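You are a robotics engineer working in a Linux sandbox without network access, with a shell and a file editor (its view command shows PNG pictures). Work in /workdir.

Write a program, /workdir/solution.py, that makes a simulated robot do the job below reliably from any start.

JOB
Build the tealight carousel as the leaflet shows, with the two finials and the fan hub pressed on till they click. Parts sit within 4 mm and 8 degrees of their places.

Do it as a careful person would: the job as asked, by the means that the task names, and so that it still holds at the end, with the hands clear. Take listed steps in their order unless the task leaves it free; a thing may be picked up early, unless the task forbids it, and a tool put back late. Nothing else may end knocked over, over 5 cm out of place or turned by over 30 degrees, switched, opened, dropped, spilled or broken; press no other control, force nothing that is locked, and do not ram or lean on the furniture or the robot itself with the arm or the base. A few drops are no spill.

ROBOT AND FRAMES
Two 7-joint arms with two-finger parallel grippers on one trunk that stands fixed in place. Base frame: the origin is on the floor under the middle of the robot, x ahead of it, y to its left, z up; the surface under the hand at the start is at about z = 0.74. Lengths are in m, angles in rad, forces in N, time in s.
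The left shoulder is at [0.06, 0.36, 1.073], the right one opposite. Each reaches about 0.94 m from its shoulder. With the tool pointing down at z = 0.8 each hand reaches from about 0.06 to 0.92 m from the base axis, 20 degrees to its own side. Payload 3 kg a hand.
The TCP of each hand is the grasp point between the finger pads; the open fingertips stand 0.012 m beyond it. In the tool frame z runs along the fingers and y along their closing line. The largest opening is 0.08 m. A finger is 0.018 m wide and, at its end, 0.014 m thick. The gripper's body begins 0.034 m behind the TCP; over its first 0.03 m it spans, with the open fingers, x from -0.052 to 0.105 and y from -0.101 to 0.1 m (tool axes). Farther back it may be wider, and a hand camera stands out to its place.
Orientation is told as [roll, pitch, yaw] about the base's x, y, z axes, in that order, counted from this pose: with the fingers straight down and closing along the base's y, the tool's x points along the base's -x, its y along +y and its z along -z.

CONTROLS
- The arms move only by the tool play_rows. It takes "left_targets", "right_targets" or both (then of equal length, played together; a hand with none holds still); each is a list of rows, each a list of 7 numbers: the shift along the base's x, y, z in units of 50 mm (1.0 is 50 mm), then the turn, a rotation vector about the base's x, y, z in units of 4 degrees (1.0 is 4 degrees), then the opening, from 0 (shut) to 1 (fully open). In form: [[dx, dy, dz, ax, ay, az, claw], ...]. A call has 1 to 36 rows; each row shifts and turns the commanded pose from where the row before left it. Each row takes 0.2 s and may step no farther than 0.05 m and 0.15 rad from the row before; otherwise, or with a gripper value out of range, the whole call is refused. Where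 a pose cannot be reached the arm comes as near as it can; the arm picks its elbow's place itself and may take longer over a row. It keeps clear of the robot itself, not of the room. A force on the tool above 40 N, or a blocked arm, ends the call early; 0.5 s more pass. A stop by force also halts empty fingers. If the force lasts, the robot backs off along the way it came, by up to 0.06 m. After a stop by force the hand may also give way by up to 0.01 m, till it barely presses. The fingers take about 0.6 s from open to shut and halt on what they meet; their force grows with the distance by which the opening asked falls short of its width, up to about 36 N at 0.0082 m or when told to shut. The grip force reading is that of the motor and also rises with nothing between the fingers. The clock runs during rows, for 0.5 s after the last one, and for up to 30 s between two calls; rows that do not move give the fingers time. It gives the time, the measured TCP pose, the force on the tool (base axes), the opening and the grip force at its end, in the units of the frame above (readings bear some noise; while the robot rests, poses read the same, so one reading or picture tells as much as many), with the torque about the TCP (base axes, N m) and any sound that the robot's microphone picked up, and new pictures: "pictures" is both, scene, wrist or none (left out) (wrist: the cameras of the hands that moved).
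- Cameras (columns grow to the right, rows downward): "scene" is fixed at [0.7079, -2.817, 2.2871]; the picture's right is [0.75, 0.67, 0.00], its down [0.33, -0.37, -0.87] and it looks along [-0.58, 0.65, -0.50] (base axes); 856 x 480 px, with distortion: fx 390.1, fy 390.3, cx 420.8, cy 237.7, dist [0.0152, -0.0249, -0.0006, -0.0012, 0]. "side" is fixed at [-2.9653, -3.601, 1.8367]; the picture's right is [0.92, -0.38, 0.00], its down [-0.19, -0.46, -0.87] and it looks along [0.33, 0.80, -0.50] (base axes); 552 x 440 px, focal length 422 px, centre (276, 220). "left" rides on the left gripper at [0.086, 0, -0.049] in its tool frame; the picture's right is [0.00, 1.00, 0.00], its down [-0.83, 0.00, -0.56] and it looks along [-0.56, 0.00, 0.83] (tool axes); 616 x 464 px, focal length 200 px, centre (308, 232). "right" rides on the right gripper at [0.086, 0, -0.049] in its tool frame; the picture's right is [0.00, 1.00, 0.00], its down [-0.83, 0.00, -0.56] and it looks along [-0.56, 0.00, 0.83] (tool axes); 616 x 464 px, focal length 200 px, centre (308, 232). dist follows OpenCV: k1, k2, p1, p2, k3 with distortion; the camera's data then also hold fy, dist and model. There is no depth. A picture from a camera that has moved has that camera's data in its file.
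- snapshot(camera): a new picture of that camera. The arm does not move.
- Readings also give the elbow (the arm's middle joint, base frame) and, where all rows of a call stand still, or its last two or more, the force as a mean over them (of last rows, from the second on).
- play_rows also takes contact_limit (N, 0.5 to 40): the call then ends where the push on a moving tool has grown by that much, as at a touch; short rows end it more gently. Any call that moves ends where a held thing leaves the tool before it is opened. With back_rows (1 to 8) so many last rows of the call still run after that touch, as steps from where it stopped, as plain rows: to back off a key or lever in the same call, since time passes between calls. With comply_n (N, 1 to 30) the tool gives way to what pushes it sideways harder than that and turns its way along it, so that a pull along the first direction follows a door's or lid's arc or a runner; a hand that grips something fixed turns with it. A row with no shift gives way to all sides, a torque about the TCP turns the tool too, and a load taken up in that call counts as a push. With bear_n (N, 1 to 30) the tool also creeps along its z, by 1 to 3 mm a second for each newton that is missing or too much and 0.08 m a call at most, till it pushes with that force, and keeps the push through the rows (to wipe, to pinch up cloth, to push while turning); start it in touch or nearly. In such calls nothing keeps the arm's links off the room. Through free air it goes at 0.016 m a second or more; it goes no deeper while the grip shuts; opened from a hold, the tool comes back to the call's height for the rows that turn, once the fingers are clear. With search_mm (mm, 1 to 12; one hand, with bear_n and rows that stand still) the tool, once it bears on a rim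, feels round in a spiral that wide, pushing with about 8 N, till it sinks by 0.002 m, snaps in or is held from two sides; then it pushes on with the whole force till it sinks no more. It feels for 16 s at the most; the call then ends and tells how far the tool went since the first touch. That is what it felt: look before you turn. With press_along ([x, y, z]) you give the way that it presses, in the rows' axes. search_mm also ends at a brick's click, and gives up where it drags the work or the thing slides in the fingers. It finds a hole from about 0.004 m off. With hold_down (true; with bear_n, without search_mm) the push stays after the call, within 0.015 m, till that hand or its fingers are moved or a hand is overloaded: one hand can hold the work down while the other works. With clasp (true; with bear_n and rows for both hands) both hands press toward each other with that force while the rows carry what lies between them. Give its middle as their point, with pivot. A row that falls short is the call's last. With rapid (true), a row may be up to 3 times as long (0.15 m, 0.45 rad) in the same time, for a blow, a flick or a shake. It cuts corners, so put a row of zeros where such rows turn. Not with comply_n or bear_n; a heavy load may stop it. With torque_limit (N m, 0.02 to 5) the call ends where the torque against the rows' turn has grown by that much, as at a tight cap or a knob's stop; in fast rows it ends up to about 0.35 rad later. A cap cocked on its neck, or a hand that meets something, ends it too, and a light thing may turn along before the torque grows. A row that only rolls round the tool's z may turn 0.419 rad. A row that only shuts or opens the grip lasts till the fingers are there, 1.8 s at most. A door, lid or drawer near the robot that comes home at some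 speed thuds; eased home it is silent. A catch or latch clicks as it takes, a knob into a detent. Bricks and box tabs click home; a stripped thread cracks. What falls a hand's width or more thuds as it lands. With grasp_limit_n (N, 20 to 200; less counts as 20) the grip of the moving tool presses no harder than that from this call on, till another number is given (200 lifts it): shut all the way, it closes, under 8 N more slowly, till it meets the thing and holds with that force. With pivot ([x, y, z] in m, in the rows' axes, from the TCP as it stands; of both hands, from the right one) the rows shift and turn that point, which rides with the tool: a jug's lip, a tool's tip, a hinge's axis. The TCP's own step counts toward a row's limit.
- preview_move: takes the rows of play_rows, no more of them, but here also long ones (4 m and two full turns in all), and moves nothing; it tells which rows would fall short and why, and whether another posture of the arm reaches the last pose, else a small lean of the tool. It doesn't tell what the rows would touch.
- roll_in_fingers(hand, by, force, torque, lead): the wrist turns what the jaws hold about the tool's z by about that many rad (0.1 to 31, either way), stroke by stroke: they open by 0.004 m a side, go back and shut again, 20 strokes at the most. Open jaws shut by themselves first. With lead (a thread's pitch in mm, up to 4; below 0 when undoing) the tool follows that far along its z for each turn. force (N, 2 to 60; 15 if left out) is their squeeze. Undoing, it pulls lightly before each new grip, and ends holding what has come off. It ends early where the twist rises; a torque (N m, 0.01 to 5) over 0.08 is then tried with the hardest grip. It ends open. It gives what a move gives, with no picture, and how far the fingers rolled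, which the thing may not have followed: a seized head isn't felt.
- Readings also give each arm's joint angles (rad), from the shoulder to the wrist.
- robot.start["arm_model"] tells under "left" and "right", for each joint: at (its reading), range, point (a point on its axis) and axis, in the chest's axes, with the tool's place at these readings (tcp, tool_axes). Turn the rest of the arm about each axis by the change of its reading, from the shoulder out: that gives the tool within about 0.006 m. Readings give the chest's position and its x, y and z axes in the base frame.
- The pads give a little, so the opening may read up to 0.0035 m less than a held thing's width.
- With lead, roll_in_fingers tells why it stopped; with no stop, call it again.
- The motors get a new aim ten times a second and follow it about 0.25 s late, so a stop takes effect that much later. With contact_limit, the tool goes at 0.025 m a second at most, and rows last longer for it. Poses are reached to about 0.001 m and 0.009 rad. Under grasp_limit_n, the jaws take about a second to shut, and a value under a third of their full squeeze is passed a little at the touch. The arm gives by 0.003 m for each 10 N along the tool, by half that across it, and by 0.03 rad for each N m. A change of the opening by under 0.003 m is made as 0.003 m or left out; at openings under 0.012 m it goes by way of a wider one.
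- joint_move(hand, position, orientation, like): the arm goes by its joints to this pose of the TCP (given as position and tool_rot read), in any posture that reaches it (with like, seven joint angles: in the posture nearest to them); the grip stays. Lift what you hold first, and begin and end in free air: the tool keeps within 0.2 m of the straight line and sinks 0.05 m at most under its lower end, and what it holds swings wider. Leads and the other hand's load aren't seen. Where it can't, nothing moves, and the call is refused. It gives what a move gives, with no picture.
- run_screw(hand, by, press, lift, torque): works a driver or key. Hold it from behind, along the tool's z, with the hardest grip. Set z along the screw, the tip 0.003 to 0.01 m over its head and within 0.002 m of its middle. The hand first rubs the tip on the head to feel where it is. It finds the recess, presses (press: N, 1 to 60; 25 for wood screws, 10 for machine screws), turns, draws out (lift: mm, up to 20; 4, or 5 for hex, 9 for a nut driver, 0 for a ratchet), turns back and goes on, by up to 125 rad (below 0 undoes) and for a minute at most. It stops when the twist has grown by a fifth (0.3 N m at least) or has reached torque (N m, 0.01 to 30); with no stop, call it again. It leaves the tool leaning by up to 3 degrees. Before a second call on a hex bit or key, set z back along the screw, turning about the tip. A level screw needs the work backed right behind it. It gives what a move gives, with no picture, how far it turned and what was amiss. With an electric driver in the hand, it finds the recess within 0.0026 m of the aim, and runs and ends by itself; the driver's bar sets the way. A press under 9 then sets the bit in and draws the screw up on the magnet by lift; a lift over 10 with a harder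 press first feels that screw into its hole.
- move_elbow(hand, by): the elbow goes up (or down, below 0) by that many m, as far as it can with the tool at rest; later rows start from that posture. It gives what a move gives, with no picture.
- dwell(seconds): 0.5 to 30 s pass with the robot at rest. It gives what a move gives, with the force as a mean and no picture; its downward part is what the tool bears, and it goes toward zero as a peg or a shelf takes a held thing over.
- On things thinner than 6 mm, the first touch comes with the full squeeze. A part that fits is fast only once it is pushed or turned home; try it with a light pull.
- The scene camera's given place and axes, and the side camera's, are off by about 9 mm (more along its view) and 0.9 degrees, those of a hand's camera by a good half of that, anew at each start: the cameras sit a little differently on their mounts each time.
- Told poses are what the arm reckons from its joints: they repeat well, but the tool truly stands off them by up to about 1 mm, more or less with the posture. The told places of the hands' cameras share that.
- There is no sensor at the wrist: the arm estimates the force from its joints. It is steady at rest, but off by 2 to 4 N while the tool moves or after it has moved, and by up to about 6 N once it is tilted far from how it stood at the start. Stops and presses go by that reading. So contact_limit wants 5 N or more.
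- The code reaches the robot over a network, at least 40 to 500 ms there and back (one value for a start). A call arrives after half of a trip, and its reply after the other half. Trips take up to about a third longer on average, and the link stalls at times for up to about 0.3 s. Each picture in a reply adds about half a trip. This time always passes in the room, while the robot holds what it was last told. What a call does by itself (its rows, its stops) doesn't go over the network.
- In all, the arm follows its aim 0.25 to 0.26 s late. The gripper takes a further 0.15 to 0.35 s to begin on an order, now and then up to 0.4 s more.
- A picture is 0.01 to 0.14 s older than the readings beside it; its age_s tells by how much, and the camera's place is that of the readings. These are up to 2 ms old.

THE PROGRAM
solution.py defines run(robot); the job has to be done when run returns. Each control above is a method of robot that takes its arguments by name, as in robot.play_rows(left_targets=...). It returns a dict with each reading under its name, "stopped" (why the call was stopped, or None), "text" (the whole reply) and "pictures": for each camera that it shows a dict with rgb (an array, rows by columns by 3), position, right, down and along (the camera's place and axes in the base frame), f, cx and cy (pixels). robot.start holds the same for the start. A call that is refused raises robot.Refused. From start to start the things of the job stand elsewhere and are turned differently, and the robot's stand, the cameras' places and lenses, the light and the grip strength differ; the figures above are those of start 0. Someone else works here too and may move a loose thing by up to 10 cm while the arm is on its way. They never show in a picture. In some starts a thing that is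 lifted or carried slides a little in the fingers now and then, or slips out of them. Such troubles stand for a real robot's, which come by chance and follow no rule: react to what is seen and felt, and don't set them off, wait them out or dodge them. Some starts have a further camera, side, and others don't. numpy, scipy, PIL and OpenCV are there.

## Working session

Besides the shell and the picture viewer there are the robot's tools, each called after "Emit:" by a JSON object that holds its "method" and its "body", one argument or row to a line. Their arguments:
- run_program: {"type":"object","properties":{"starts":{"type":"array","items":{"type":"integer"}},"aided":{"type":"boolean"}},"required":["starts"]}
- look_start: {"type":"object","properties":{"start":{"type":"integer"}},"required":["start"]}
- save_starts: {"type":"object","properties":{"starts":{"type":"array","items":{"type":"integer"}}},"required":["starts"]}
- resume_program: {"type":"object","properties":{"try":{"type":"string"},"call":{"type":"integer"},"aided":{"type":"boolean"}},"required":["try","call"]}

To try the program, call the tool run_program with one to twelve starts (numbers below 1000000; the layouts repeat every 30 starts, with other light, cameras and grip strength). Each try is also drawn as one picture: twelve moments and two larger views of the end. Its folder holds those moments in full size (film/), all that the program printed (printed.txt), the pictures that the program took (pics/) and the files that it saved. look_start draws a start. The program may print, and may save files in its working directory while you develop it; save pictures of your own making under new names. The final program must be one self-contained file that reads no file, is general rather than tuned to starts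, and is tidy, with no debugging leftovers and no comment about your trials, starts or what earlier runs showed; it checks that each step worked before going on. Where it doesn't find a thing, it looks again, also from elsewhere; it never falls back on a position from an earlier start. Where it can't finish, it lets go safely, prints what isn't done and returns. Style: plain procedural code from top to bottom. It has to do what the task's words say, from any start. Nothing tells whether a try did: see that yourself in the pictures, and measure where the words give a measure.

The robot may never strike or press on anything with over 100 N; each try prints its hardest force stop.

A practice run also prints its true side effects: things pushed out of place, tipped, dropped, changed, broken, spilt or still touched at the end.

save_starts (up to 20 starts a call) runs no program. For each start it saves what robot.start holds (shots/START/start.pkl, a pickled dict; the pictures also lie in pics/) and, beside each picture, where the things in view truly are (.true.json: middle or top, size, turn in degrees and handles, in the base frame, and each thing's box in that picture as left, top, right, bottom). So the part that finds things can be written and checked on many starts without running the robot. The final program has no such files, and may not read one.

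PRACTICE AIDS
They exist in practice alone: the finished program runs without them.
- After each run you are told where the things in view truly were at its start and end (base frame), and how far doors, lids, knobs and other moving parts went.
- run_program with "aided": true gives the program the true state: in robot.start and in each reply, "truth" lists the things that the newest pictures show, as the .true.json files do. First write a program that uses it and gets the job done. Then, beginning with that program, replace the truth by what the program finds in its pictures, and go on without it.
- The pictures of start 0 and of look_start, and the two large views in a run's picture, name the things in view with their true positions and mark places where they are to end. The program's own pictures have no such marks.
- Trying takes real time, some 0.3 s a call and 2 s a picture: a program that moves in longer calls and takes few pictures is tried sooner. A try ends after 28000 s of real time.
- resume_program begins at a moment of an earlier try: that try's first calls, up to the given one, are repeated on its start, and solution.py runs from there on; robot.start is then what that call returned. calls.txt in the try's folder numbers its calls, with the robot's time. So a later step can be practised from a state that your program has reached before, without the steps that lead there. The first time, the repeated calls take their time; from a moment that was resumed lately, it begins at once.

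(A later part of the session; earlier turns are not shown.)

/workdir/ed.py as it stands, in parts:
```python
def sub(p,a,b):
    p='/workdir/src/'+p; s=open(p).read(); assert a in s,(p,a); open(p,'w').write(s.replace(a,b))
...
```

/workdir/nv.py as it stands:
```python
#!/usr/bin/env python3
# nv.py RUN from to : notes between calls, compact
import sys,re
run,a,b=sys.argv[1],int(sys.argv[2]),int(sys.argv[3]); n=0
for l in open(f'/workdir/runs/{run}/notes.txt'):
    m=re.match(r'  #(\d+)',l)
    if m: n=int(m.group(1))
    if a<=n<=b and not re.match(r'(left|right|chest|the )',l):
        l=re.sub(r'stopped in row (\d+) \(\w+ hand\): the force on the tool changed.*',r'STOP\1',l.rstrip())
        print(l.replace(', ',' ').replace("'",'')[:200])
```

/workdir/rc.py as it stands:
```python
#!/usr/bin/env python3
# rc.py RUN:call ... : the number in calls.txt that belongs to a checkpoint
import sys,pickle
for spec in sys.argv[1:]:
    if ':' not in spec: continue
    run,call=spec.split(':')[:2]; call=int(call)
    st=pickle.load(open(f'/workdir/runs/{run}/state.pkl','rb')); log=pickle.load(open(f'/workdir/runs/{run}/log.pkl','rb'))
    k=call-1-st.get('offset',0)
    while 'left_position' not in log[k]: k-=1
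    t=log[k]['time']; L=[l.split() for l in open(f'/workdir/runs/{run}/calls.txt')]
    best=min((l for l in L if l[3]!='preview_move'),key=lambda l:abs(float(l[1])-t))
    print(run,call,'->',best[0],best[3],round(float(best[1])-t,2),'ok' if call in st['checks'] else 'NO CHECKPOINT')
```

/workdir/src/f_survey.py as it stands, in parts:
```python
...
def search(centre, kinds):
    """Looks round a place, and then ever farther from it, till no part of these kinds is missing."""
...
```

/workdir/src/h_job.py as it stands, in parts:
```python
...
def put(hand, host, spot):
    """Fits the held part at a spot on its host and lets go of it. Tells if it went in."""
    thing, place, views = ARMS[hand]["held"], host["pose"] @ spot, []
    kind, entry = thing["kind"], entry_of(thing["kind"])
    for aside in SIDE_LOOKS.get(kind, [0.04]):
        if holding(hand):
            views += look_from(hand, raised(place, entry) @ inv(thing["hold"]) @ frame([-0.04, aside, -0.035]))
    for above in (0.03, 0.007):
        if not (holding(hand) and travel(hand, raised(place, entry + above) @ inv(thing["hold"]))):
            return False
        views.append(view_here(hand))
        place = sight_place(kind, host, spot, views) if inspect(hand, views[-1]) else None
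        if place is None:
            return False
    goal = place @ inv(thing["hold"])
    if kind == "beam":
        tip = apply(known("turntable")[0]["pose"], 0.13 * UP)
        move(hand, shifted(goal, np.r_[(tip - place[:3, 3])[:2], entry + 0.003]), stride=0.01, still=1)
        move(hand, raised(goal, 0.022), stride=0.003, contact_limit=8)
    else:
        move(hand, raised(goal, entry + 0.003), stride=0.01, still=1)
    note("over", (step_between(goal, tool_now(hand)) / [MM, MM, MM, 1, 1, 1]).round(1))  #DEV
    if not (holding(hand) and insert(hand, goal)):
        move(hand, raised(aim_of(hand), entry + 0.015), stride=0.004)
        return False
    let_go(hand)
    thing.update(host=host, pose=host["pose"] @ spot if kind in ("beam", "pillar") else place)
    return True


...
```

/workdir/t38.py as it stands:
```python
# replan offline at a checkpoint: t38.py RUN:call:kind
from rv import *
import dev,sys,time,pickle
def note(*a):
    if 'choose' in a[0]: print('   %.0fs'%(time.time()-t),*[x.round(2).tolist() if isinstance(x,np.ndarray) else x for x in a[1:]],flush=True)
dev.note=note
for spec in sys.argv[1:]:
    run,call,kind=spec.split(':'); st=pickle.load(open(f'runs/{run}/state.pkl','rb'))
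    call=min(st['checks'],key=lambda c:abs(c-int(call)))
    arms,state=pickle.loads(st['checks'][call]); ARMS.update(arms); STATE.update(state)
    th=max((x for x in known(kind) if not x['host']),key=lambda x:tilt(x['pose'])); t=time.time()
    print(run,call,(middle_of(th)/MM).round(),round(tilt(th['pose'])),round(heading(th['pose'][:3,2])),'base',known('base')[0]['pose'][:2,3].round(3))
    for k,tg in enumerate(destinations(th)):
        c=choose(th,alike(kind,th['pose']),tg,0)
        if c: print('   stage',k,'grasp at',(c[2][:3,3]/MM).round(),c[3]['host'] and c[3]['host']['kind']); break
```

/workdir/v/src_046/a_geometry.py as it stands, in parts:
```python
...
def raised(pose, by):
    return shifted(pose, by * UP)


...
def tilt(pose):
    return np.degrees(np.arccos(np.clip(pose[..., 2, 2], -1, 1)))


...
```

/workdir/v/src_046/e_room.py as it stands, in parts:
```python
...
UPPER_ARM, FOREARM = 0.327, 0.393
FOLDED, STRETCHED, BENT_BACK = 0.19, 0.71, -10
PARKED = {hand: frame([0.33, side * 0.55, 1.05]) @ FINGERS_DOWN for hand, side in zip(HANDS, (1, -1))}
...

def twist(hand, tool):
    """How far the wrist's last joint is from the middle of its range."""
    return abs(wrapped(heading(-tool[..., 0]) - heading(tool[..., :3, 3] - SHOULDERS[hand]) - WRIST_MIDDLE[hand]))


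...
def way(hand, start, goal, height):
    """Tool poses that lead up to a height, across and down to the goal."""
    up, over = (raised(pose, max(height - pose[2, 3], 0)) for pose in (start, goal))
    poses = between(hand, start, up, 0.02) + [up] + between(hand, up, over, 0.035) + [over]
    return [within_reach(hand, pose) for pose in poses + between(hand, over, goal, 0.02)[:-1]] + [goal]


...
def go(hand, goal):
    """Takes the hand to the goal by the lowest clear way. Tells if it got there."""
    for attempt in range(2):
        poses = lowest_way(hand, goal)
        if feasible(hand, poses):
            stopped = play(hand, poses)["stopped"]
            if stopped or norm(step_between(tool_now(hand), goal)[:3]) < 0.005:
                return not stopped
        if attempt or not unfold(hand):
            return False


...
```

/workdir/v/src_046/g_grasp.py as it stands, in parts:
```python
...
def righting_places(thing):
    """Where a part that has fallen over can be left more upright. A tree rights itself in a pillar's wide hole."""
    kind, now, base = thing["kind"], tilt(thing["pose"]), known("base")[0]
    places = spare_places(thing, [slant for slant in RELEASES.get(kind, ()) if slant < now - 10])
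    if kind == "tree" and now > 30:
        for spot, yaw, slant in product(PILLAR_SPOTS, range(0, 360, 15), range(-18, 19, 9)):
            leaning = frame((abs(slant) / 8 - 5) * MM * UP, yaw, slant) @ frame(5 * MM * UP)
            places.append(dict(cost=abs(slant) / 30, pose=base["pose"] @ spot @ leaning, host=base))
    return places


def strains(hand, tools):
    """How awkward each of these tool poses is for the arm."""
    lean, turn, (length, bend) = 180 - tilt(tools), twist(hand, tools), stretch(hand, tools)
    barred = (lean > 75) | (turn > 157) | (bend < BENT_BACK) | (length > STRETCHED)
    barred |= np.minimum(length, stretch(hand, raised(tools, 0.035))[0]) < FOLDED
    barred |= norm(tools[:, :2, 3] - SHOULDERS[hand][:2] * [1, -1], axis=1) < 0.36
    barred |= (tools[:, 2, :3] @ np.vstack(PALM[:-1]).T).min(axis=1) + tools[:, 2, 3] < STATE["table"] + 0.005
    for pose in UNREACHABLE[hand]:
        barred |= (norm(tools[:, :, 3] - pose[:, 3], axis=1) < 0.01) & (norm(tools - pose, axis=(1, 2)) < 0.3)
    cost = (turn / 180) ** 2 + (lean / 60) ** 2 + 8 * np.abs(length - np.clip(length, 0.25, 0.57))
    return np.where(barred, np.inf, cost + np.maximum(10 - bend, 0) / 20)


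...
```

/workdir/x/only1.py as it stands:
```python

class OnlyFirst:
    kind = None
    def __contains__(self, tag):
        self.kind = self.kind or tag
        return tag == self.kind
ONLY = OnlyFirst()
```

```bash
cd /workdir && cat ed.py | head -30; python3 - <<'E'
from ed import *
sub('src/e_room.py','FOLDED, STRETCHED, BENT_BACK = 0.19, 0.71, -10','FOLDED, STRETCHED, BENT_BACK, MOST_LEAN = 0.19, 0.71, -10, 76')
sub('src/e_room.py','''def twist(hand, tool):''','''def lean_of(tool):
    return 180 - tilt(tool)


def twist(hand, tool):''')
sub('src/e_room.py','''    """Takes the hand to the goal by the lowest clear way. Tells if it got there."""
''','''    """Takes the hand to the goal by the lowest clear way. Tells if it got there."""
    if lean_of(goal) > MOST_LEAN:
        return False
''')
sub('src/g_grasp.py','180 - tilt(tools), twist','lean_of(tools), twist')
sub('src/g_grasp.py','(lean > 75)','(lean > MOST_LEAN - 10)')
sub('src/h_job.py','''        if place is None:
            return False
    goal''','''        if place is None or lean_of(place @ inv(thing["hold"])) > MOST_LEAN:
            return False
    goal''')
E
grep -n "MOST_LEAN" src/*
```

```text
def sub(p,a,b):
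    p='/workdir/src/'+p; s=open(p).read(); assert a in s,(p,a); open(p,'w').write(s.replace(a,b))
def cut(p,a,b,new):
    p='/workdir/src/'+p; s=open(p).read(); i=s.index(a); j=s.index(b,i) if b else len(s); open(p,'w').write(s[:i]+new+s[j:])Traceback (most recent call last):
  File "<stdin>", line 2, in <module>
  File "/workdir/ed.py", line 2, in sub
    p='/workdir/src/'+p; s=open(p).read(); assert a in s,(p,a); open(p,'w').write(s.replace(a,b))
                           ~~~~^^^
FileNotFoundError: [Errno 2] No such file or directory: '/workdir/src/src/e_room.py'
```

```bash
cd /workdir && python3 - <<'E'
from ed import *
sub('e_room.py','FOLDED, STRETCHED, BENT_BACK = 0.19, 0.71, -10','FOLDED, STRETCHED, BENT_BACK, MOST_LEAN = 0.19, 0.71, -10, 76')
sub('e_room.py','''def twist(hand, tool):''','''def lean_of(tool):
    return 180 - tilt(tool)


def twist(hand, tool):''')
sub('e_room.py','''    """Takes the hand to the goal by the lowest clear way. Tells if it got there."""
''','''    """Takes the hand to the goal by the lowest clear way. Tells if it got there."""
    if lean_of(goal) > MOST_LEAN:
        return False
''')
sub('g_grasp.py','180 - tilt(tools), twist','lean_of(tools), twist')
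sub('g_grasp.py','(lean > 75)','(lean > MOST_LEAN - 10)')
sub('h_job.py','''        if place is None:
            return False
    goal''','''        if place is None or lean_of(place @ inv(thing["hold"])) > MOST_LEAN:
            return False
    goal''')
sub('g_grasp.py','''    if kind == "tree" and now > 30:''','''    if kind == "finial":
        places = [dict(place, pose=raised(place["pose"], 0.004)) for place in places]
    if kind == "tree" and now > 30:''')
sub('g_grasp.py','''    """Where a part that has fallen over can be left more upright. A tree rights itself in a pillar's wide hole."""''','''    """Where a part that has fallen over can be left more upright.

    A finial is let go of a little higher, as the fingertips reach below it. A tree rights itself in a pillar's hole.
    """''')
E
./build.py dev >/dev/null; cat build.py | head -50; ./rc.py 039_start153:592; ./rc.py 039_start145:572; timeout 500 python3 t38.py 049_start153:605:finial 047_start145:590:finial 039_start148:330:pillar 039_start166:330:pillar 2>&1 | cut -c1-200
```

```text
#!/usr/bin/env python3
# build.py final | dev [extra files] | resume RUN:CALL[:refind] ... [extra files]
import sys,glob,pickle,base64,os
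import numpy as np
text=''.join(open(f).read() for f in sorted(glob.glob('/workdir/src/[a-y]_*.py')))
mode=sys.argv[1]; extra=sys.argv[2:]
if mode=='final':
    text=''.join(l for l in text.splitlines(True) if '#DEV' not in l)
else:
    resumes=[]
    for spec in [e for e in extra if ':' in e]:
        run,call,*refind=spec.split(':'); call=int(call)
        st=pickle.load(open(f'/workdir/runs/{run}/state.pkl','rb'))
        log=pickle.load(open(f'/workdir/runs/{run}/log.pkl','rb'))
        r=log[call-1-st.get('offset',0)]
        k=call-1-st.get('offset',0)
        while 'left_position' not in log[k]: k-=1
        r=log[k]
        key=[float(x) for x in list(r['left_position'])+list(r['right_position'])+[r['time']/1000]]
        resumes.append((call,base64.b64encode(st['checks'][call]).decode(),key,refind))
    extra=[e for e in extra if ':' not in e]
    text+=''.join(open(f).read() for f in extra)+open('/workdir/x/common.py').read()+f'RESUMES = {resumes!r}\n'
open('/workdir/solution.py','w').write(text.rstrip()+'\n')
039_start153 592 -> 595 play_rows 0.0 ok
039_start145 572 -> 575 play_rows 0.0 ok
049_start153 605 [ 432. -233.  748.] 90 15 base [0.61 0.02]
   1s finial roll 0 inf
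   1s finial roll 0 inf
   8s finial roll 0 4.98 right [0.66, -0.26, 0.77, 54.84, -14.79, 0.0] [0.49, -0.16, 0.77, 114.84, 60.0, 0.0] tilt 15
   8s finial roll 0 2.5 right [0.43, -0.23, 0.76, 194.84, -9.79, 0.0] [0.66, -0.26, 0.78, 54.84, -9.79, 0.0] tilt 90
   stage 2 grasp at [9. 0. 7.] None
Traceback (most recent call last):
  File "/workdir/t38.py", line 8, in <module>
    run,call,kind=spec.split(':'); st=pickle.load(open(f'runs/{run}/state.pkl','rb'))
                                                  ~~~~^^^^^^^^^^^^^^^^^^^^^^^^^^^^^^
FileNotFoundError: [Errno 2] No such file or directory: 'runs/047_start145/state.pkl'
```

```bash
cd /workdir && ./build.py resume 039_start145:572:finial 039_start153:592:finial 039_start154:526:finial x/only1.py
```

```text
(no output)
```

Emit:
{"method": "resume_program", "body": {
  "try": "039_start153",
  "call": 595
}}

```text
start 153: the program ran to its end; ended at 1323 s after 107 calls; force stops 0; side effects: none; picture: runs/050_start153/film.png
truly, at the start (base frame, m): carousel base middle [0.623, -0.007, 0.75], turned -88.0 degrees; carousel turntable middle [0.681, -0.32, 0.817], turned -91.0 degrees; green wooden tree middle [0.565, -0.253, 0.778], turned -91.0 degrees; green wooden tree middle [0.542, -0.405, 0.768], turned -138.0 degrees; green wooden tree middle [0.618, -0.429, 0.768], turned -25.0 degrees; turned pillar middle [0.714, -0.162, 0.808], turned -91.0 degrees; turned pillar middle [0.713, -0.218, 0.808], turned -91.0 degrees; cross beam middle [0.588, 0.233, 0.772], turned 0.0 degrees; fan vane middle [0.468, 0.329, 0.775], turned 90.0 degrees; fan vane middle [0.516, 0.329, 0.775], turned 90.0 degrees; fan vane middle [0.564, 0.329, 0.775], turned 90.0 degrees; fan vane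 middle [0.612, 0.329, 0.775], turned 90.0 degrees; fan vane middle [0.66, 0.329, 0.775], turned 90.0 degrees; fan vane middle [0.708, 0.329, 0.775], turned 90.0 degrees; cream tealight middle [0.44, 0.16, 0.766], turned 93.0 degrees; cream tealight middle [0.447, 0.231, 0.766], turned 49.0 degrees
truly, at the end (base frame, m): carousel base middle [0.61, 0.02, 0.75], turned -88.0 degrees; carousel turntable middle [0.61, 0.019, 0.819], turned -86.0 degrees; green wooden tree middle [0.627, -0.006, 0.794], turned 178.0 degrees; green wooden tree middle [0.579, 0.017, 0.794], turned -72.0 degrees; green wooden tree middle [0.624, 0.047, 0.794], turned 20.0 degrees; turned pillar middle [0.608, 0.099, 0.81], turned -8.0 degrees; turned pillar middle [0.613, -0.06, 0.81], turned -75.0 degrees; cross beam middle [0.611, 0.019, 0.861], turned -88.0 degrees; fan vane middle [0.468, 0.329, 0.775], turned 90.0 degrees; fan vane middle [0.516, 0.329, 0.775], turned 90.0 degrees; fan vane middle [0.564, 0.329, 0.775], turned 90.0 degrees; fan vane middle [0.612, 0.329, 0.775], turned 90.0 degrees; fan vane middle [0.66, 0.329, 0.775], turned 90.0 degrees; fan vane middle [0.708, 0.329, 0.775], turned 90.0 degrees; cream tealight middle [0.552, 0.065, 0.761], turned 94.0 degrees; cream tealight middle [0.555, -0.031, 0.761], turned 24.0 degrees
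enough
```

```bash
cd /workdir; ./nv.py 050_start153 606 720 | grep -v "cand\|shown" | cut -c1-170 | grep -v "^  #.* p [lr] [0-9]*  t=.*PIC\|preview" | head -110
```

```text
  #609 p r 11  t=1151.0 [0.377 -0.265 0.8299] [-0.1 -11.1 -167.8] F [0.2 -1.7 1.3] w 0.0267 0.0
  #612 p r 7  t=1154.6 [0.4292 -0.2329 0.7974] [-0.1 -11.0 -167.8] F [-0.7 -0.3 1.1] w 0.0267 0.2
locate finial 2 0.84 [0.4 0.4 1.1 -0.5 8.4 -0.3] [0.4221 -0.2345 0.7494] tilt 99.2
  #615 p r 6  t=1158.1 [0.4302 -0.2335 0.7873] [-1.3 -19.1 -168.4] F [-1.2 0.9 2.0] w 0.0267 0.0
  #616 p r 6 {contact_limit: 7} t=1160.0 [0.4305 -0.2326 0.7569] [-1.3 -19.2 -167.9] F [-1.0 0.7 1.2] w 0.0267 0.0
  #617 p r 2  t=1161.5 [0.4305 -0.2327 0.7572] [-1.3 -19.2 -167.9] F [-0.9 0.6 1.8] w 0.0147 29.3
  #618 p r 5  t=1163.2 [0.4306 -0.2322 0.7732] [-1.3 -19.2 -167.9] F [-2.1 1.2 -0.6] w 0.0147 28.2
  #620 p r 24  t=1169.1 [0.7102 -0.2595 0.8045] [0.2 -11.1 52.1] F [-2.8 1.7 2.2] w 0.0147 29.4
inspect finial 0.84 [2.7 -0.1 2.6 0.0 13.0 -0.1]
  #622 p r 8 {contact_limit: 6} t=1172.9 [0.7097 -0.2597 0.7755] [0.1 -11.1 51.7] F [0.4 0.7 2.2] w 0.0147 29.1 STOP8
  #623 p r 2  t=1174.3 [0.7098 -0.2597 0.7755] [0.1 -11.1 51.7] F [0.4 0.7 2.2] w 0.0267 0.0
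  #624 p r 6  t=1176.2 [0.7098 -0.2593 0.8098] [0.2 -11.0 51.7] F [-1.4 -0.3 0.2] w 0.0267 0.0
SAY setback finial at call 624 shunt
  #626 p r 28  t=1182.8 [0.7024 -0.2402 0.9161] [0.1 0.1 -81.6] F [-1.3 1.5 2.0] w 0.0798 0.0
  #629 p r 16  t=1188.3 [0.6828 -0.2682 0.9157] [-0.1 0.2 8.3] F [-0.6 2.2 0.2] w 0.0798 0.1
  #632 p r 16  t=1193.7 [0.7107 -0.2869 0.9162] [0.0 -0.2 98.7] F [-2.7 0.3 -0.4] w 0.0798 0.1
  #635 p r 16  t=1199.2 [0.7311 -0.2598 0.9157] [0.0 0.0 -171.6] F [-3.3 -0.4 2.2] w 0.0798 0.2
searched [0.7068 -0.2635 0.7659] 4 {hub: 1 finial: 2 tree: 3 turntable: 1 pillar: 2 beam: 1 vane: 6 tealight: 4}
CHECKPOINT 636 finial real 44
choose finial roll 0 inf
choose finial roll 0 4.24 right [0.707 -0.262 0.775 51.506 -21.712 0.0] [0.49 -0.16 0.774 111.506 60.0 -0.0] tilt 15
  #640 p r 26  t=1211.0 [0.7185 -0.2155 0.8563] [0.0 -21.7 51.4] F [-2.0 1.2 1.4] w 0.0267 0.0
  #643 p r 8  t=1214.8 [0.7081 -0.2621 0.8145] [-0.1 -21.6 51.4] F [-2.5 0.8 1.7] w 0.0267 0.1
locate finial 2 0.93 [0.3 -0.4 0.5 1.9 -0.8 -1.9] [0.7131 -0.2553 0.7669] tilt 98.7
  #646 p r 5  t=1218.1 [0.7074 -0.262 0.8045] [0.7 -23.4 49.3] F [-0.5 1.3 0.9] w 0.0267 0.0
  #647 p r 6 {contact_limit: 7} t=1220.0 [0.7076 -0.2617 0.7742] [0.8 -23.9 49.2] F [-0.5 0.9 0.2] w 0.0267 0.1
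  #648 p r 2  t=1221.5 [0.7076 -0.2618 0.7741] [0.8 -23.9 49.2] F [-1.0 1.0 0.5] w 0.015 29.0
  #649 p r 5  t=1223.2 [0.7072 -0.2619 0.7905] [0.8 -23.9 49.2] F [-1.0 -0.1 -0.5] w 0.015 28.7
  #651 p r 30  t=1230.6 [0.4908 -0.1595 0.8023] [0.1 60.0 111.9] F [-1.5 0.4 2.4] w 0.015 28.9
inspect finial 0.82 [-2.3 -0.1 1.7 0.0 3.4 -0.1]
  #653 p r 8 {contact_limit: 6} t=1234.2 [0.4909 -0.1598 0.7739] [0.1 60.0 111.9] F [-0.5 1.2 1.9] w 0.015 29.1
  #654 p r 2  t=1235.8 [0.4908 -0.1596 0.7742] [0.2 60.0 111.9] F [-0.6 1.1 2.0] w 0.0269 0.1
  #655 p r 6  t=1237.7 [0.4908 -0.1598 0.809] [0.1 59.9 111.8] F [-1.4 0.8 0.2] w 0.0269 0.0
SAY setback finial at call 655 shunt
  #657 p r 36  t=1246.0 [0.4844 -0.1453 0.916] [0.0 2.0 -60.5] F [0.2 0.2 0.6] w 0.0798 0.0
  #658 p r 3  t=1247.3 [0.4848 -0.145 0.9157] [0.1 0.2 -66.1] F [-1.1 0.7 0.8] w 0.0798 0.0
  #661 p r 16  t=1252.8 [0.4728 -0.1774 0.9153] [0.0 -0.1 23.9] F [-1.3 1.7 2.8] w 0.0798 0.0
  #664 p r 16  t=1258.3 [0.504 -0.1898 0.916] [-0.2 0.1 113.8] F [-1.6 2.9 0.1] w 0.0798 0.1
  #667 p r 16  t=1263.7 [0.5165 -0.1582 0.9157] [0.0 0.0 -156.2] F [-2.3 1.1 0.4] w 0.0798 0.0
searched [0.4941 -0.1679 0.772] 4 {hub: 1 finial: 2 tree: 3 turntable: 1 pillar: 2 beam: 1 vane: 6 tealight: 4}
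CHECKPOINT 668 finial real 71
choose finial roll 0 1.37 left [0.491 -0.162 0.774 -90.0 0.0 0.0] [0.608 0.099 0.882 -73.785 0.0 0.0] tilt 0
  #670 p r 36  t=1273.6 [0.3285 -0.5505 1.0501] [0.0 0.0 0.1] F [-0.8 0.9 -0.1] w 0.0798 0.0
  #671 m r 0 {hand: right by: 0.2} t=1274.8 [0.3287 -0.5504 1.0499] [0.0 0.0 0.1] F [0.0 -0.4 0.0] w 0.0798 0.0  {right hand out of reach approached as far as the arm can
  #675 p l 36  t=1284.0 [0.5113 -0.2316 0.8526] [-0.2 0.1 -89.9] F [1.0 0.0 1.7] w 0.0274 0.1
  #676 p l 1  t=1285.0 [0.5112 -0.2315 0.8337] [0.1 0.0 -89.9] F [2.1 0.0 1.3] w 0.0274 0.0
  #679 p l 8  t=1288.9 [0.4912 -0.1615 0.813] [0.0 0.0 -89.9] F [-0.9 -0.5 2.2] w 0.0274 0.0
locate finial 2 0.88 [0.2 0.3 -0.1 0.0 0.0 0.0] [0.4916 -0.1621 0.7585] tilt 0.0
  #682 p l 5  t=1292.2 [0.4916 -0.1628 0.803] [0.0 -0.1 -90.0] F [-0.8 -1.1 0.8] w 0.0274 0.2
  #683 p l 6 {contact_limit: 7} t=1294.1 [0.4914 -0.1626 0.7735] [0.0 0.0 -90.0] F [-0.6 0.6 1.3] w 0.0274 0.0
  #684 p l 2  t=1295.6 [0.4917 -0.1621 0.7735] [0.1 -0.1 -89.9] F [-0.3 0.5 1.0] w 0.0147 28.7
  #685 p l 5  t=1297.4 [0.4919 -0.1618 0.7892] [0.1 0.0 -89.9] F [0.3 -0.2 -0.2] w 0.0147 29.1
  #687 p l 19  t=1302.3 [0.6568 0.0723 0.9251] [0.0 0.3 -73.8] F [0.1 0.2 1.3] w 0.0147 28.8
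  #690 p l 6  t=1305.7 [0.6079 0.0992 0.9204] [-0.1 0.0 -73.7] F [0.7 -0.1 1.0] w 0.0147 29.1
inspect finial 0.81 [-0.4 -0.6 -0.7 -0.0 -1.6 0.0]
pin 0.85 [-0.1041 0.5115 0.0]
  #693 p l 6  t=1309.1 [0.608 0.0992 0.8962] [-0.1 1.6 -73.8] F [-0.5 0.1 2.5] w 0.0147 28.8
inspect finial 0.76 [0.4 0.2 0.2 0.0 1.6 0.0]
pin 0.84 [-0.095 0.5769 0.0]
  #695 p l 2  t=1311.5 [0.608 0.0994 0.8929] [-0.3 0.2 -73.7] F [-0.8 -0.2 2.2] w 0.0147 29.0
over [-0.0 -0.1 11.3 0.1 0.3 0.1]
  #696 p l 18 {bear_n: 10 press_along: [0 0 -1]} t=1315.9 [0.6086 0.0988 0.8834] [-0.1 0.1 -73.7] F [-0.7 1.0 10.1] w 0.0147 28.9
inserted finial [0.588 -0.6652 1.7818]
  #697 p l 12 {bear_n: 15 press_along: [0 0 -1]} t=1319.0 [0.6092 0.0983 0.8823] [0.1 -0.1 -73.8] F [-1.2 1.1 14.8] w 0.0147 28.9  {heard: snap}
  #698 p l 2  t=1321.1 [0.6092 0.0983 0.8824] [0.0 -0.1 -73.7] F [0.4 0.8 2.3] w 0.0269 0.1
  #699 p l 6  t=1323.1 [0.6083 0.1002 0.911] [0.0 -0.1 -73.8] F [0.7 1.2 0.2] w 0.0269 0.1
SAY enough
```

Emit:
{"method": "resume_program", "body": {
  "try": "039_start145",
  "call": 575
}}

```text
start 145: the program ran to its end; ended at 1350 s after 151 calls; force stops 0; side effects: none; picture: runs/051_start145/film.png
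truly, at the start (base frame, m): carousel base middle [0.504, 0.103, 0.75], turned -83.0 degrees; carousel turntable middle [0.57, -0.215, 0.817], turned -90.0 degrees; green wooden tree middle [0.453, -0.15, 0.778], turned -90.0 degrees; green wooden tree middle [0.4, -0.318, 0.768], turned 96.0 degrees; green wooden tree middle [0.493, -0.328, 0.768], turned 62.0 degrees; turned pillar middle [0.6, -0.057, 0.808], turned -90.0 degrees; turned pillar middle [0.6, -0.113, 0.808], turned -90.0 degrees; cross beam middle [0.498, 0.349, 0.772], turned 6.0 degrees; fan vane middle [0.37, 0.433, 0.775], turned 96.0 degrees; fan vane middle [0.417, 0.438, 0.775], turned 96.0 degrees; fan vane middle [0.465, 0.442, 0.775], turned 96.0 degrees; fan vane middle [0.513, 0.447, 0.775], turned 96.0 degrees; fan vane middle [0.561, 0.452, 0.775], turned 96.0 degrees; fan vane middle [0.608, 0.456, 0.775], turned 96.0 degrees; cream tealight middle [0.342, 0.301, 0.758], turned -78.0 degrees; cream tealight middle [0.425, 0.275, 0.766], turned 12.0 degrees
truly, at the end (base frame, m): carousel base middle [0.505, 0.102, 0.75], turned -83.0 degrees; carousel turntable middle [0.505, 0.102, 0.819], turned -86.0 degrees; green wooden tree middle [0.522, 0.077, 0.794], turned -41.0 degrees; green wooden tree middle [0.518, 0.13, 0.794], turned 132.0 degrees; green wooden tree middle [0.474, 0.1, 0.794], turned 172.0 degrees; turned pillar middle [0.514, 0.023, 0.81], turned -84.0 degrees; turned pillar middle [0.495, 0.182, 0.81], turned -122.0 degrees; cross beam middle [0.505, 0.102, 0.861], turned -83.0 degrees; fan vane middle [0.37, 0.433, 0.775], turned 96.0 degrees; fan vane middle [0.417, 0.438, 0.775], turned 96.0 degrees; fan vane middle [0.465, 0.442, 0.775], turned 96.0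 degrees; fan vane middle [0.513, 0.447, 0.775], turned 96.0 degrees; fan vane middle [0.561, 0.452, 0.775], turned 96.0 degrees; fan vane middle [0.608, 0.456, 0.775], turned 96.0 degrees; cream tealight middle [0.567, 0.061, 0.761], turned -126.0 degrees; cream tealight middle [0.443, 0.142, 0.761], turned 4.0 degrees
enough
```

```bash
cd /workdir && ./nv.py 051_start145 576 760 | grep  "^choose\|SAY\|inspect\|insert\|snap\|STOP\|searched" | cut -c1-170 | head -60; grep -h "CHECKPOINT.*\(pillar\|tree\)\|setback\|^choose pillar" runs/039_start148/notes.txt runs/039_start166/notes.txt | cut -c1-150
```

```text
searched [0.313 -0.0805 0.7507] 4 {hub: 1 finial: 2 tree: 3 turntable: 1 pillar: 2 beam: 1 vane: 6 tealight: 4}
choose finial roll 0 inf
choose finial roll 0 inf
choose finial roll 0 5.07 left [0.434 -0.158 0.774 -97.761 -14.678 0.0] [0.371 -0.071 0.773 -157.761 60.0 -0.0] tilt 15
choose finial roll 0 2.52 left [0.313 -0.081 0.756 -197.761 -9.678 0.0] [0.434 -0.159 0.774 -97.761 -9.678 0.0] tilt 90
SAY unfold right at call 589 [2.77 0.47 -1.84 2.67 0.71 0.74 -3.65]
inspect finial 1.0 [3.3 -0.1 2.4 0.1 15.5 0.1]
  #610 p l 8 {contact_limit: 6} t=1148.9 [0.4337 -0.1587 0.7761] [0.2 -9.8 -98.0] F [1.1 0.3 -0.3] w 0.0144 29.8 STOP8
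SAY setback finial at call 612 shunt
searched [0.4346 -0.1527 0.7664] 4 {hub: 1 finial: 2 tree: 3 turntable: 1 pillar: 2 beam: 1 vane: 6 tealight: 4}
choose finial roll 0 inf
choose finial roll 0 4.3 left [0.434 -0.156 0.774 -94.863 -18.745 0.0] [0.371 -0.071 0.773 -154.863 60.0 0.0] tilt 15
inspect finial 0.97 [3.0 -0.1 0.6 0.1 11.6 0.0]
SAY setback finial at call 650 shunt
searched [0.3795 -0.0664 0.7748] 4 {hub: 1 finial: 2 tree: 3 turntable: 1 pillar: 2 beam: 1 vane: 6 tealight: 4}
choose finial roll 0 1.26 left [0.384 -0.146 0.772 -105.0 0.0 0.0] [0.494 0.181 0.882 -68.056 0.0 0.0] tilt 0
inspect finial 0.9 [0.3 -0.2 -0.4 0.2 1.2 -0.0]
inspect finial 0.85 [0.5 0.1 -0.1 -0.1 1.7 -0.0]
  #694 p l 18 {bear_n: 10 press_along: [0 0 -1]} t=1308.3 [0.4966 0.1826 0.8815] [0.2 -3.2 -67.9] F [-0.2 -0.1 11.0] w 0.0144 29.7  {heard: snap}
inserted finial [1.6347 0.0161 0.2898]
choose finial roll 0 1.02 left [0.376 -0.068 0.773 -105.0 0.0 0.0] [0.513 0.023 0.882 -83.056 0.0 0.0] tilt 0
inspect finial 0.77 [-0.1 -0.0 -0.5 0.2 -0.5 -0.0]
inspect finial 0.76 [0.3 -0.1 -0.0 0.1 1.2 -0.0]
inserted finial [0.8615 -0.7562 1.3743]
  #721 p l 12 {bear_n: 15 press_along: [0 0 -1]} t=1345.9 [0.5153 0.0227 0.8809] [0.4 -1.0 -83.0] F [-0.3 0.1 14.6] w 0.0148 30.3  {heard: snap}
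SAY enough
SAY setback tealight at call 167 shunt
CHECKPOINT 244 tree real 483
SAY setback tree at call 261 
CHECKPOINT 273 tree real 564
CHECKPOINT 300 tree real 632
CHECKPOINT 327 tree real 692
CHECKPOINT 359 pillar real 761
choose pillar roll 0 0.68 left [0.6, -0.007, 0.848, -75.0, 0.0, 0.0] [0.552, 0.233, 0.849, -52.364, 0.0, 0.0] tilt 0
CHECKPOINT 386 pillar real 786
choose pillar roll 0 0.89 right [0.6, -0.062, 0.848, 75.0, 0.0, 0.0] [0.532, 0.073, 0.85, 82.836, 0.0, 0.0] tilt 0
SAY setback pillar at call 406 
CHECKPOINT 421 pillar real 874
choose pillar roll 0 4.76 left [0.531, 0.054, 0.778, -65.248, -13.376, 15.426] [0.529, 0.065, 0.849, -112.164, 75.0, 0.0] tilt 0
SAY setback finial at call 526 
SAY setback tealight at call 75 
SAY setback tealight at call 187 shunt
SAY setback tealight at call 217 shunt
CHECKPOINT 289 tree real 403
CHECKPOINT 316 tree real 455
CHECKPOINT 343 tree real 513
SAY setback tree at call 360 
CHECKPOINT 372 tree real 577
CHECKPOINT 399 pillar real 638
choose pillar roll 0 0.8 right [0.65, -0.156, 0.848, 60.0, 0.0, 0.0] [0.584, -0.071, 0.849, 76.596, 0.0, 0.0] tilt 0
CHECKPOINT 426 pillar real 659
choose pillar roll 0 1.36 right [0.65, -0.212, 0.848, 60.0, 0.0, 0.0] [0.58, 0.09, 0.849, 76.42, 0.0, 0.0] tilt 0
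SAY setback pillar at call 443 
CHECKPOINT 455 pillar real 708
choose pillar roll 0 3.26 right [0.651, -0.272, 0.776, 78.824, -19.59, 0.0] [0.572, 0.094, 0.849, 151.42, 70.0, 0.0] tilt 0
SAY setback pillar at call 552 
CHECKPOINT 564 pillar real 914
choose pillar roll 0 4.01 right [0.646, -0.268, 0.775, -101.139, 25.147, 0.0] [0.571, 0.091, 0.85, -13.766, -65.0, -0.0] tilt 0
SAY setback finial at call 645 
SAY setback vane at call 920 
SAY setback vane at call 956 shunt
SAY setback vane at call 991 shunt
SAY setback vane at call 1029 shunt
SAY setback vane at call 1066 shunt
SAY setback vane at call 1104 shunt
SAY setback vane at call 1142 shunt
SAY setback vane at call 1180 shunt
SAY setback vane at call 1218 shunt
SAY setback vane at call 1258 shunt
SAY setback vane at call 1298 shunt
SAY setback vane at call 1338 shunt
SAY setback vane at call 1378 shunt
SAY setback vane at call 1418 shunt
SAY setback vane at call 1458 shunt
```

```bash
cd /workdir && ./build.py dev && timeout 550 python3 t38.py 039_start148:421:pillar 039_start166:455:pillar 039_start166:564:pillar $(ls -d runs/04[1-6]_* | sed 's/runs\///' | while read r; do k=$(grep -m1 CHECKPOINT runs/$r/notes.txt | awk '{print $2":"$3}'); echo $r:$k; done) 2>&1 | cut -c1-200
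```

```text
039_start148 421 [548.  29. 769.] 89 119 base [0.54 0.15]
   2s pillar roll 0 inf
   3s pillar roll 0 2.9 right [0.51, -0.16, 0.78, 58.7, 43.9, 0.0] [0.53, 0.07, 0.85, 97.84, -45.0, 0.0] tilt 0
   4s pillar roll 0 2.04 right [0.53, 0.05, 0.78, 118.05, 3.85, -7.52] [0.51, -0.16, 0.78, 58.7, 3.9, 0.0] tilt 89
   stage 2 grasp at [-6.  0. 87.] None
039_start166 455 [ 656. -242.  768.] 90 -101 base [0.58 0.01]
   0s pillar roll 0 3.86 right [0.65, -0.27, 0.78, -101.18, 29.59, 0.0] [0.57, 0.09, 0.85, -13.58, -60.0, -0.0] tilt 0
   stage 0 grasp at [-8.  0. 91.] base
039_start166 564 [ 651. -236.  768.] 90 -101 base [0.58 0.01]
   0s pillar roll 0 4.01 right [0.65, -0.27, 0.78, -101.14, 25.15, 0.0] [0.57, 0.09, 0.85, -13.77, -65.0, -0.0] tilt 0
   stage 0 grasp at [-9.  0. 90.] base
041_start144 266 [462. -89. 768.] 105 45 base [0.52 0.17]
   0s tree roll 0 inf
   1s tree roll 0 inf
   3s tree roll 0 5.06 left [0.45, -0.2, 0.78, -175.38, 60.48, -0.0] [0.51, 0.25, 0.78, -99.8, -27.0, 0.0] tilt 18
   3s tree roll 0 2.56 right [0.45, -0.1, 0.78, 46.55, 0.61, -7.23] [0.46, -0.2, 0.78, 182.68, 0.61, 7.23] tilt 105
   stage 2 grasp at [-6.  0. 11.] None
042_start150 319 [ 716. -139.  749.] 107 69 base [ 0.63 -0.04]
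   0s tree roll 0 inf
   0s tree roll 0 inf
   1s tree roll 0 5.1 right [0.58, -0.39, 0.78, -91.3, 62.42, 0.0] [0.65, -0.07, 0.8, 141.21, -42.95, -1.24] tilt 2
   2s tree roll 0 3.76 right [0.71, -0.15, 0.76, 71.3, 7.75, -14.43] [0.58, -0.39, 0.78, -91.3, 7.42, 0.0] tilt 107
   stage 2 grasp at [-9.  0. 11.] None
043_start147 296 [500. -59. 767.] 105 97 base [0.62 0.11]
   0s tree roll 0 inf
   0s tree roll 0 inf
   4s tree roll 0 5.43 left [0.48, -0.25, 0.78, -182.95, 60.49, 0.0] [0.62, 0.19, 0.78, -75.13, -27.0, -0.0] tilt 18
   5s tree roll 0 inf
   8s tree roll 0 7.56 right [0.7, -0.23, 0.78, -82.95, 60.49, -0.0] [0.62, 0.19, 0.78, -45.13, -27.0, 0.0] tilt 18
   8s tree roll 0 inf
   10s tree roll 0 inf
044_start152 393 [495. -62. 770.] 89 106 base [0.52 0.03]
   1s pillar roll 0 inf
   2s pillar roll 0 2.87 right [0.42, -0.32, 0.78, 25.8, 43.92, 0.0] [0.52, -0.06, 0.85, 104.76, -45.0, 0.0] tilt 0
   3s pillar roll 0 4.01 right [0.5, -0.07, 0.78, 105.8, 8.93, 0.0] [0.38, -0.34, 0.77, 25.8, 8.93, 0.0] tilt 89
   stage 2 grasp at [-6.  0. 51.] None
045_start144 266 [462. -89. 768.] 105 45 base [0.52 0.17]
   0s tree roll 0 inf
   1s tree roll 0 inf
   3s tree roll 0 5.06 left [0.45, -0.2, 0.78, -175.38, 60.48, -0.0] [0.51, 0.25, 0.78, -99.8, -27.0, 0.0] tilt 18
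   3s tree roll 0 2.56 right [0.45, -0.1, 0.78, 46.55, 0.61, -7.23] [0.46, -0.2, 0.78, 182.68, 0.61, 7.23] tilt 105
   stage 2 grasp at [-6.  0. 11.] None
046_start151 285 [588. -35. 767.] 99 81 base [0.7  0.15]
   0s tree roll 0 inf
   1s tree roll 0 inf
   2s tree roll 0 4.59 left [0.53, -0.19, 0.77, -179.18, 59.04, 0.0] [0.66, 0.15, 0.79, 43.38, -40.0, 0.0] tilt 0
   2s tree roll 0 2.34 right [0.59, -0.05, 0.77, 80.82, 4.04, 0.0] [0.54, -0.19, 0.77, 180.82, 4.04, 0.0] tilt 99
   stage 2 grasp at [-3.  0. 12.] None
```

```bash
cd /workdir && grep "^choose\|SAY\|CHECK" runs/043_start147/notes.txt | cut -c1-160 | head -30; cat x/drop.py; cat x/common.py
```

```text
CHECKPOINT 296 tree real 260
choose tree roll 0 inf
choose tree roll 0 inf
choose tree roll 0 5.43 left [0.48, -0.246, 0.775, -182.953, 60.492, 0.0] [0.62, 0.188, 0.782, -75.126, -27.0, -0.0] tilt 18
choose tree roll 0 inf
choose tree roll 0 7.56 right [0.697, -0.231, 0.775, -82.953, 60.492, -0.0] [0.62, 0.189, 0.782, -45.126, -27.0, 0.0] tilt 18
choose tree roll 0 inf
choose tree roll 0 inf
choose tree roll 0 3.1 right [0.578, -0.321, 0.77, 45.0, 15.0, 0.0] [0.586, 0.111, 0.795, 149.874, 15.0, -0.0] tilt 0
CHECKPOINT 323 tree real 321
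choose tree roll 0 inf
choose tree roll 0 inf
choose tree roll 0 5.43 left [0.48, -0.246, 0.775, -182.953, 60.492, 0.0] [0.62, 0.188, 0.782, -75.126, -27.0, -0.0] tilt 18
choose tree roll 0 inf
choose tree roll 0 inf
choose tree roll 0 3.33 left [0.545, -0.148, 0.78, -180.0, 15.0, 0.0] [0.635, 0.08, 0.797, -90.308, 14.868, -0.298] tilt 0
CHECKPOINT 353 tree real 388
choose tree roll 0 inf
choose tree roll 0 inf
choose tree roll 0 4.64 left [0.48, -0.246, 0.775, -182.953, 60.492, 0.0] [0.638, 0.142, 0.796, -136.839, -43.545, 2.873] tilt 3
choose tree roll 0 inf
choose tree roll 0 inf
choose tree roll 11 inf
choose tree roll 11 inf
choose tree roll 0 4.64 left [0.48, -0.246, 0.775, -182.953, 60.492, 0.0] [0.638, 0.142, 0.796, -136.839, -43.545, 2.873] tilt 3
choose tree roll 11 2.85 right [0.502, -0.074, 0.775, 84.174, -3.316, 4.165] [0.489, -0.247, 0.774, 166.682, -4.773, -2.932] tilt 105
SAY setback tree at call 374 shunt
CHECKPOINT 387 tree real 454
choose tree roll 0 4.42 left [0.479, -0.246, 0.775, -183.106, 60.863, 0.0] [0.637, 0.142, 0.796, -136.519, -38.551, 2.662] tilt 3
SAY enough


DROP = dict(dice=None, kinds=None, skip={})
DROP_KINDS, DROP_COUNT = ["tree", "pillar", "finial", "vane"], 4
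def FAULT(robot, k):
    h = "left" if "left_targets" in k else "right"
    rows, held = k[h + "_targets"], ARMS[h]["held"]
    if DROP["dice"] is None:
        DROP["dice"] = np.random.default_rng(int(robot.start["pictures"]["left"]["rgb"].sum()) if robot.start.get("pictures") else 1)
        DROP["kinds"] = [str(x) for x in DROP["dice"].permutation(DROP_KINDS)[:DROP_COUNT]]
        DROP["skip"] = {x: int(DROP["dice"].integers(0, KIT[x][0])) for x in DROP["kinds"]}
    if not held or held["kind"] not in DROP["kinds"] or len(rows) < 10 or len(k) > 2 or not holding(h):
        return None
    if sum(bool(t["host"]) for t in known(held["kind"])) < DROP["skip"][held["kind"]]:
        return None
    DROP["kinds"].remove(held["kind"])
    n = int(DROP["dice"].integers(1, min(14, len(rows) - 1)))
    rows = [list(r) for r in rows[:n + 3]]
    for r in rows[n:]:
        r[6] = min(1.0, (held["width"] + 0.012) / 0.08)
    robot.play_rows(**{h + "_targets": rows}, pictures="none")
    r = dict(robot.play_rows(**{h + "_targets": [[0] * 6 + [0.0]] * 3}, pictures="none"))
    r["stopped"] = "forced drop"
    note("SAY dropped", held["kind"], "at call", len(LOG) + OFFSET[0], np.round(r[h + "_position"], 3), r[h + "_width"])
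    return r


import pickle, base64, copy, time, traceback
LOG, SHOTS, CHECKS, VIEWS = [], [], {}, []
NOTES = open("notes.txt", "w")
OFFSET = [0]
FAULT = globals().get("FAULT")
T0 = time.time()
def note(*a):
    print(*[np.round(x, 4).tolist() if isinstance(x, np.ndarray) else x for x in a], file=NOTES, flush=True)
def say(*a):
    if a[0] != "enough": return note("SAY", *a)
    note("SAY", *a); print(*a)
class Spy:
    def __init__(self, robot):
        self.robot = robot; self.start = robot.start; self.Refused = robot.Refused
    def __getattr__(self, name):
        def call(**k):
            try:
                r = (name == "play_rows" and FAULT and FAULT(self.robot, k)) or getattr(self.robot, name)(**k)
            except self.Refused as e:
                note("  refused", name, e); raise
            if name in ("play_rows", "joint_move", "move_elbow"):
                h = "left" if "left_targets" in k or k.get("hand") == "left" else "right"
                extra = {a: b for a, b in r.items() if not a.startswith(("left_", "right_", "chest")) and "allow a turn" not in a and "head pan" not in a and "stops so far" not in a and a not in ("time", "stopped", "text", "pictures", "truth", "head pan tilt")}
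                note("  #%d" % (len(LOG) + 1 + OFFSET[0]), name[0], h[0], len(k.get(h + "_targets", [])), {a: b for a, b in k.items() if "targets" not in a and a != "pictures"} or "",
                     "t=%.1f" % r["time"], r[h + "_position"], np.degrees(r[h + "_tool_rot"]).round(1), "F", np.array(r[h + "_ft_force"]).round(1), "w", r[h + "_width"], r[h + "_grip_force"], r["stopped"] or "", extra or "", r[h + "_elbow"] if name == "move_elbow" else "", "PIC%d" % len(VIEWS) if r.get("pictures") else "")
            elif "fall short" in r.get("text", ""):
                note("  preview", r["text"][:300].replace("\n", " "))
            LOG.append({**r, "pictures": {c: {a: b for a, b in p.items() if a != "rgb"} for c, p in r.get("pictures", {}).items()}})
            return r
        return call
plain_view = make_view
def make_view(*a):
    view = plain_view(*a)
    view["index"] = len(VIEWS)
    VIEWS.append(len(LOG) - 1)
    return view
def record(tag, thing, views, pose, good):
    things = copy.deepcopy((STATE["things"], ARMS))
    SHOTS.append(dict(tag=tag, call=len(LOG) + OFFSET[0], thing=[k for k, t in enumerate(STATE["things"]) if t is thing], kind=thing["kind"], views=[v["index"] for v in views], pose=pose, good=good, state=things))
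class Enough(Exception):
    pass
def checkpoint(tag):
    n = len(LOG) + OFFSET[0]
    if tag not in globals().get("ONLY", STEPS):
        raise Enough()
    note("CHECKPOINT", n, tag, "real %.0f" % (time.time() - T0))
    CHECKS[n] = pickle.dumps((ARMS, {k: v for k, v in STATE.items() if k not in ("robot", "views", "reply")}))
plain_stock = take_stock
def take_stock():
    r = STATE["robot"].start
    if not RESUMES or r["time"] < 1:
        return plain_stock()
    key = np.r_[r["left_position"], r["right_position"], r["time"] / 1000]
    call, blob, _, refind = min(RESUMES, key=lambda each: norm(key - each[2]))
    arms, state = pickle.loads(base64.b64decode(blob))
    OFFSET[0] = call
    ARMS.update(arms); STATE.update(state)
    for kind in refind:
        thing = [t for t in known(kind) if not t["host"]][-1]
        STATE["things"] = others(thing)
        search(middle_of(thing), [kind])
    return True
plain_run = run
def run(robot):
    try:
        plain_run(Spy(robot))
    except Enough:
        say("enough")
    except Exception:
        note(traceback.format_exc()); print(traceback.format_exc()[-600:])
    finally:
        pickle.dump(LOG, open("log.pkl", "wb"))
        pickle.dump(dict(offset=OFFSET[0], shots=SHOTS, checks=CHECKS, things=STATE["things"], arms=ARMS), open("state.pkl", "wb"))
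```

```bash
cd /workdir && python3 - <<'E'
import glob,re,collections
cnt=collections.Counter(); odd=[]
for f in sorted(glob.glob('runs/0*_start*/notes.txt')):
    L=open(f).read().splitlines()
    for i,l in enumerate(L):
        m=re.match(r'inserted (finial|hub)',l)
        if not m: continue
        j=i-1; seq=[]
        while j<len(L) and (j<=i or 'bear_n' in L[j] or L[j].startswith('felt')):
            if 'bear_n' in L[j]: seq.append((re.search(r'bear_n: (\d+)',L[j]).group(1)+('s' if 'search' in L[j] else ''),'snap' in L[j] or 'click' in L[j]))
            j+=1
        k=[s for s,c in seq if c]
        cnt[m.group(1),k[0] if k else None]+=1
        if not k: odd.append((f.split('/')[1],l[:60],[s for s,c in seq]))
    for i,l in enumerate(L):
        if ('snap' in l or 'click' in l) and 'bear_n' not in l: odd.append((f.split('/')[1],'OUTSIDE',l[:150]))
print(sorted(cnt.items(),key=str))
for o in odd: print(o)
E
```

```text
Traceback (most recent call last):
  File "<stdin>", line 10, in <module>
AttributeError: 'NoneType' object has no attribute 'group'
```

```bash
cd /workdir && python3 - <<'E'
import glob,re,collections
cnt=collections.Counter(); odd=[]
for f in sorted(glob.glob('runs/0*_start*/notes.txt')):
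    L=open(f).read().splitlines()
    for i,l in enumerate(L):
        m=re.match(r'inserted (finial|hub)',l)
        if not m: continue
        j=i-1; seq=[]
        while j<len(L) and (j<=i or 'bear_n' in L[j] or L[j].startswith('felt')):
            if 'bear_n' in L[j]: seq.append((re.search(r"bear_n'?: (\d+)",L[j]).group(1)+('s' if 'search' in L[j] else ''),'snap' in L[j] or 'click' in L[j]))
            j+=1
        k=[s for s,c in seq if c]
        cnt[m.group(1),k[0] if k else None]+=1
        if not k: odd.append((f.split('/')[1],l[:60],[s for s,c in seq]))
    for i,l in enumerate(L):
        if ('snap' in l or 'click' in l) and 'bear_n' not in l: odd.append((f.split('/')[1],'OUTSIDE',l[:150]))
print(sorted(cnt.items(),key=str))
for o in odd: print(o)
E
```

```text
[(('finial', '10'), 7), (('finial', '15'), 81), (('finial', '16'), 1), (('finial', '20'), 7), (('finial', None), 4), (('hub', '15'), 3), (('hub', '20'), 38), (('hub', '25'), 2), (('hub', None), 2)]
('015_start10', 'inserted finial [3.3627, -2.0951, -2.1182]', ['30'])
('016_start10', 'inserted hub [0.5236, -0.6298, 2.5573]', ['10', '16'])
('025_start124', 'inserted hub [0.6695, 0.4906, -1.1016]', ['10', '15', '20', '25', '30'])
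('047_start153', 'inserted finial [0.5178, 0.0433, 4.4373]', ['10', '15', '20', '25', '30', '30'])
('048_start145', 'inserted finial [0.1554, 0.6251, 3.2736]', ['10', '15', '20', '25', '30', '30'])
('049_start153', 'inserted finial [3.6189, 7.006, 13.9361]', ['10', '10s'])
```

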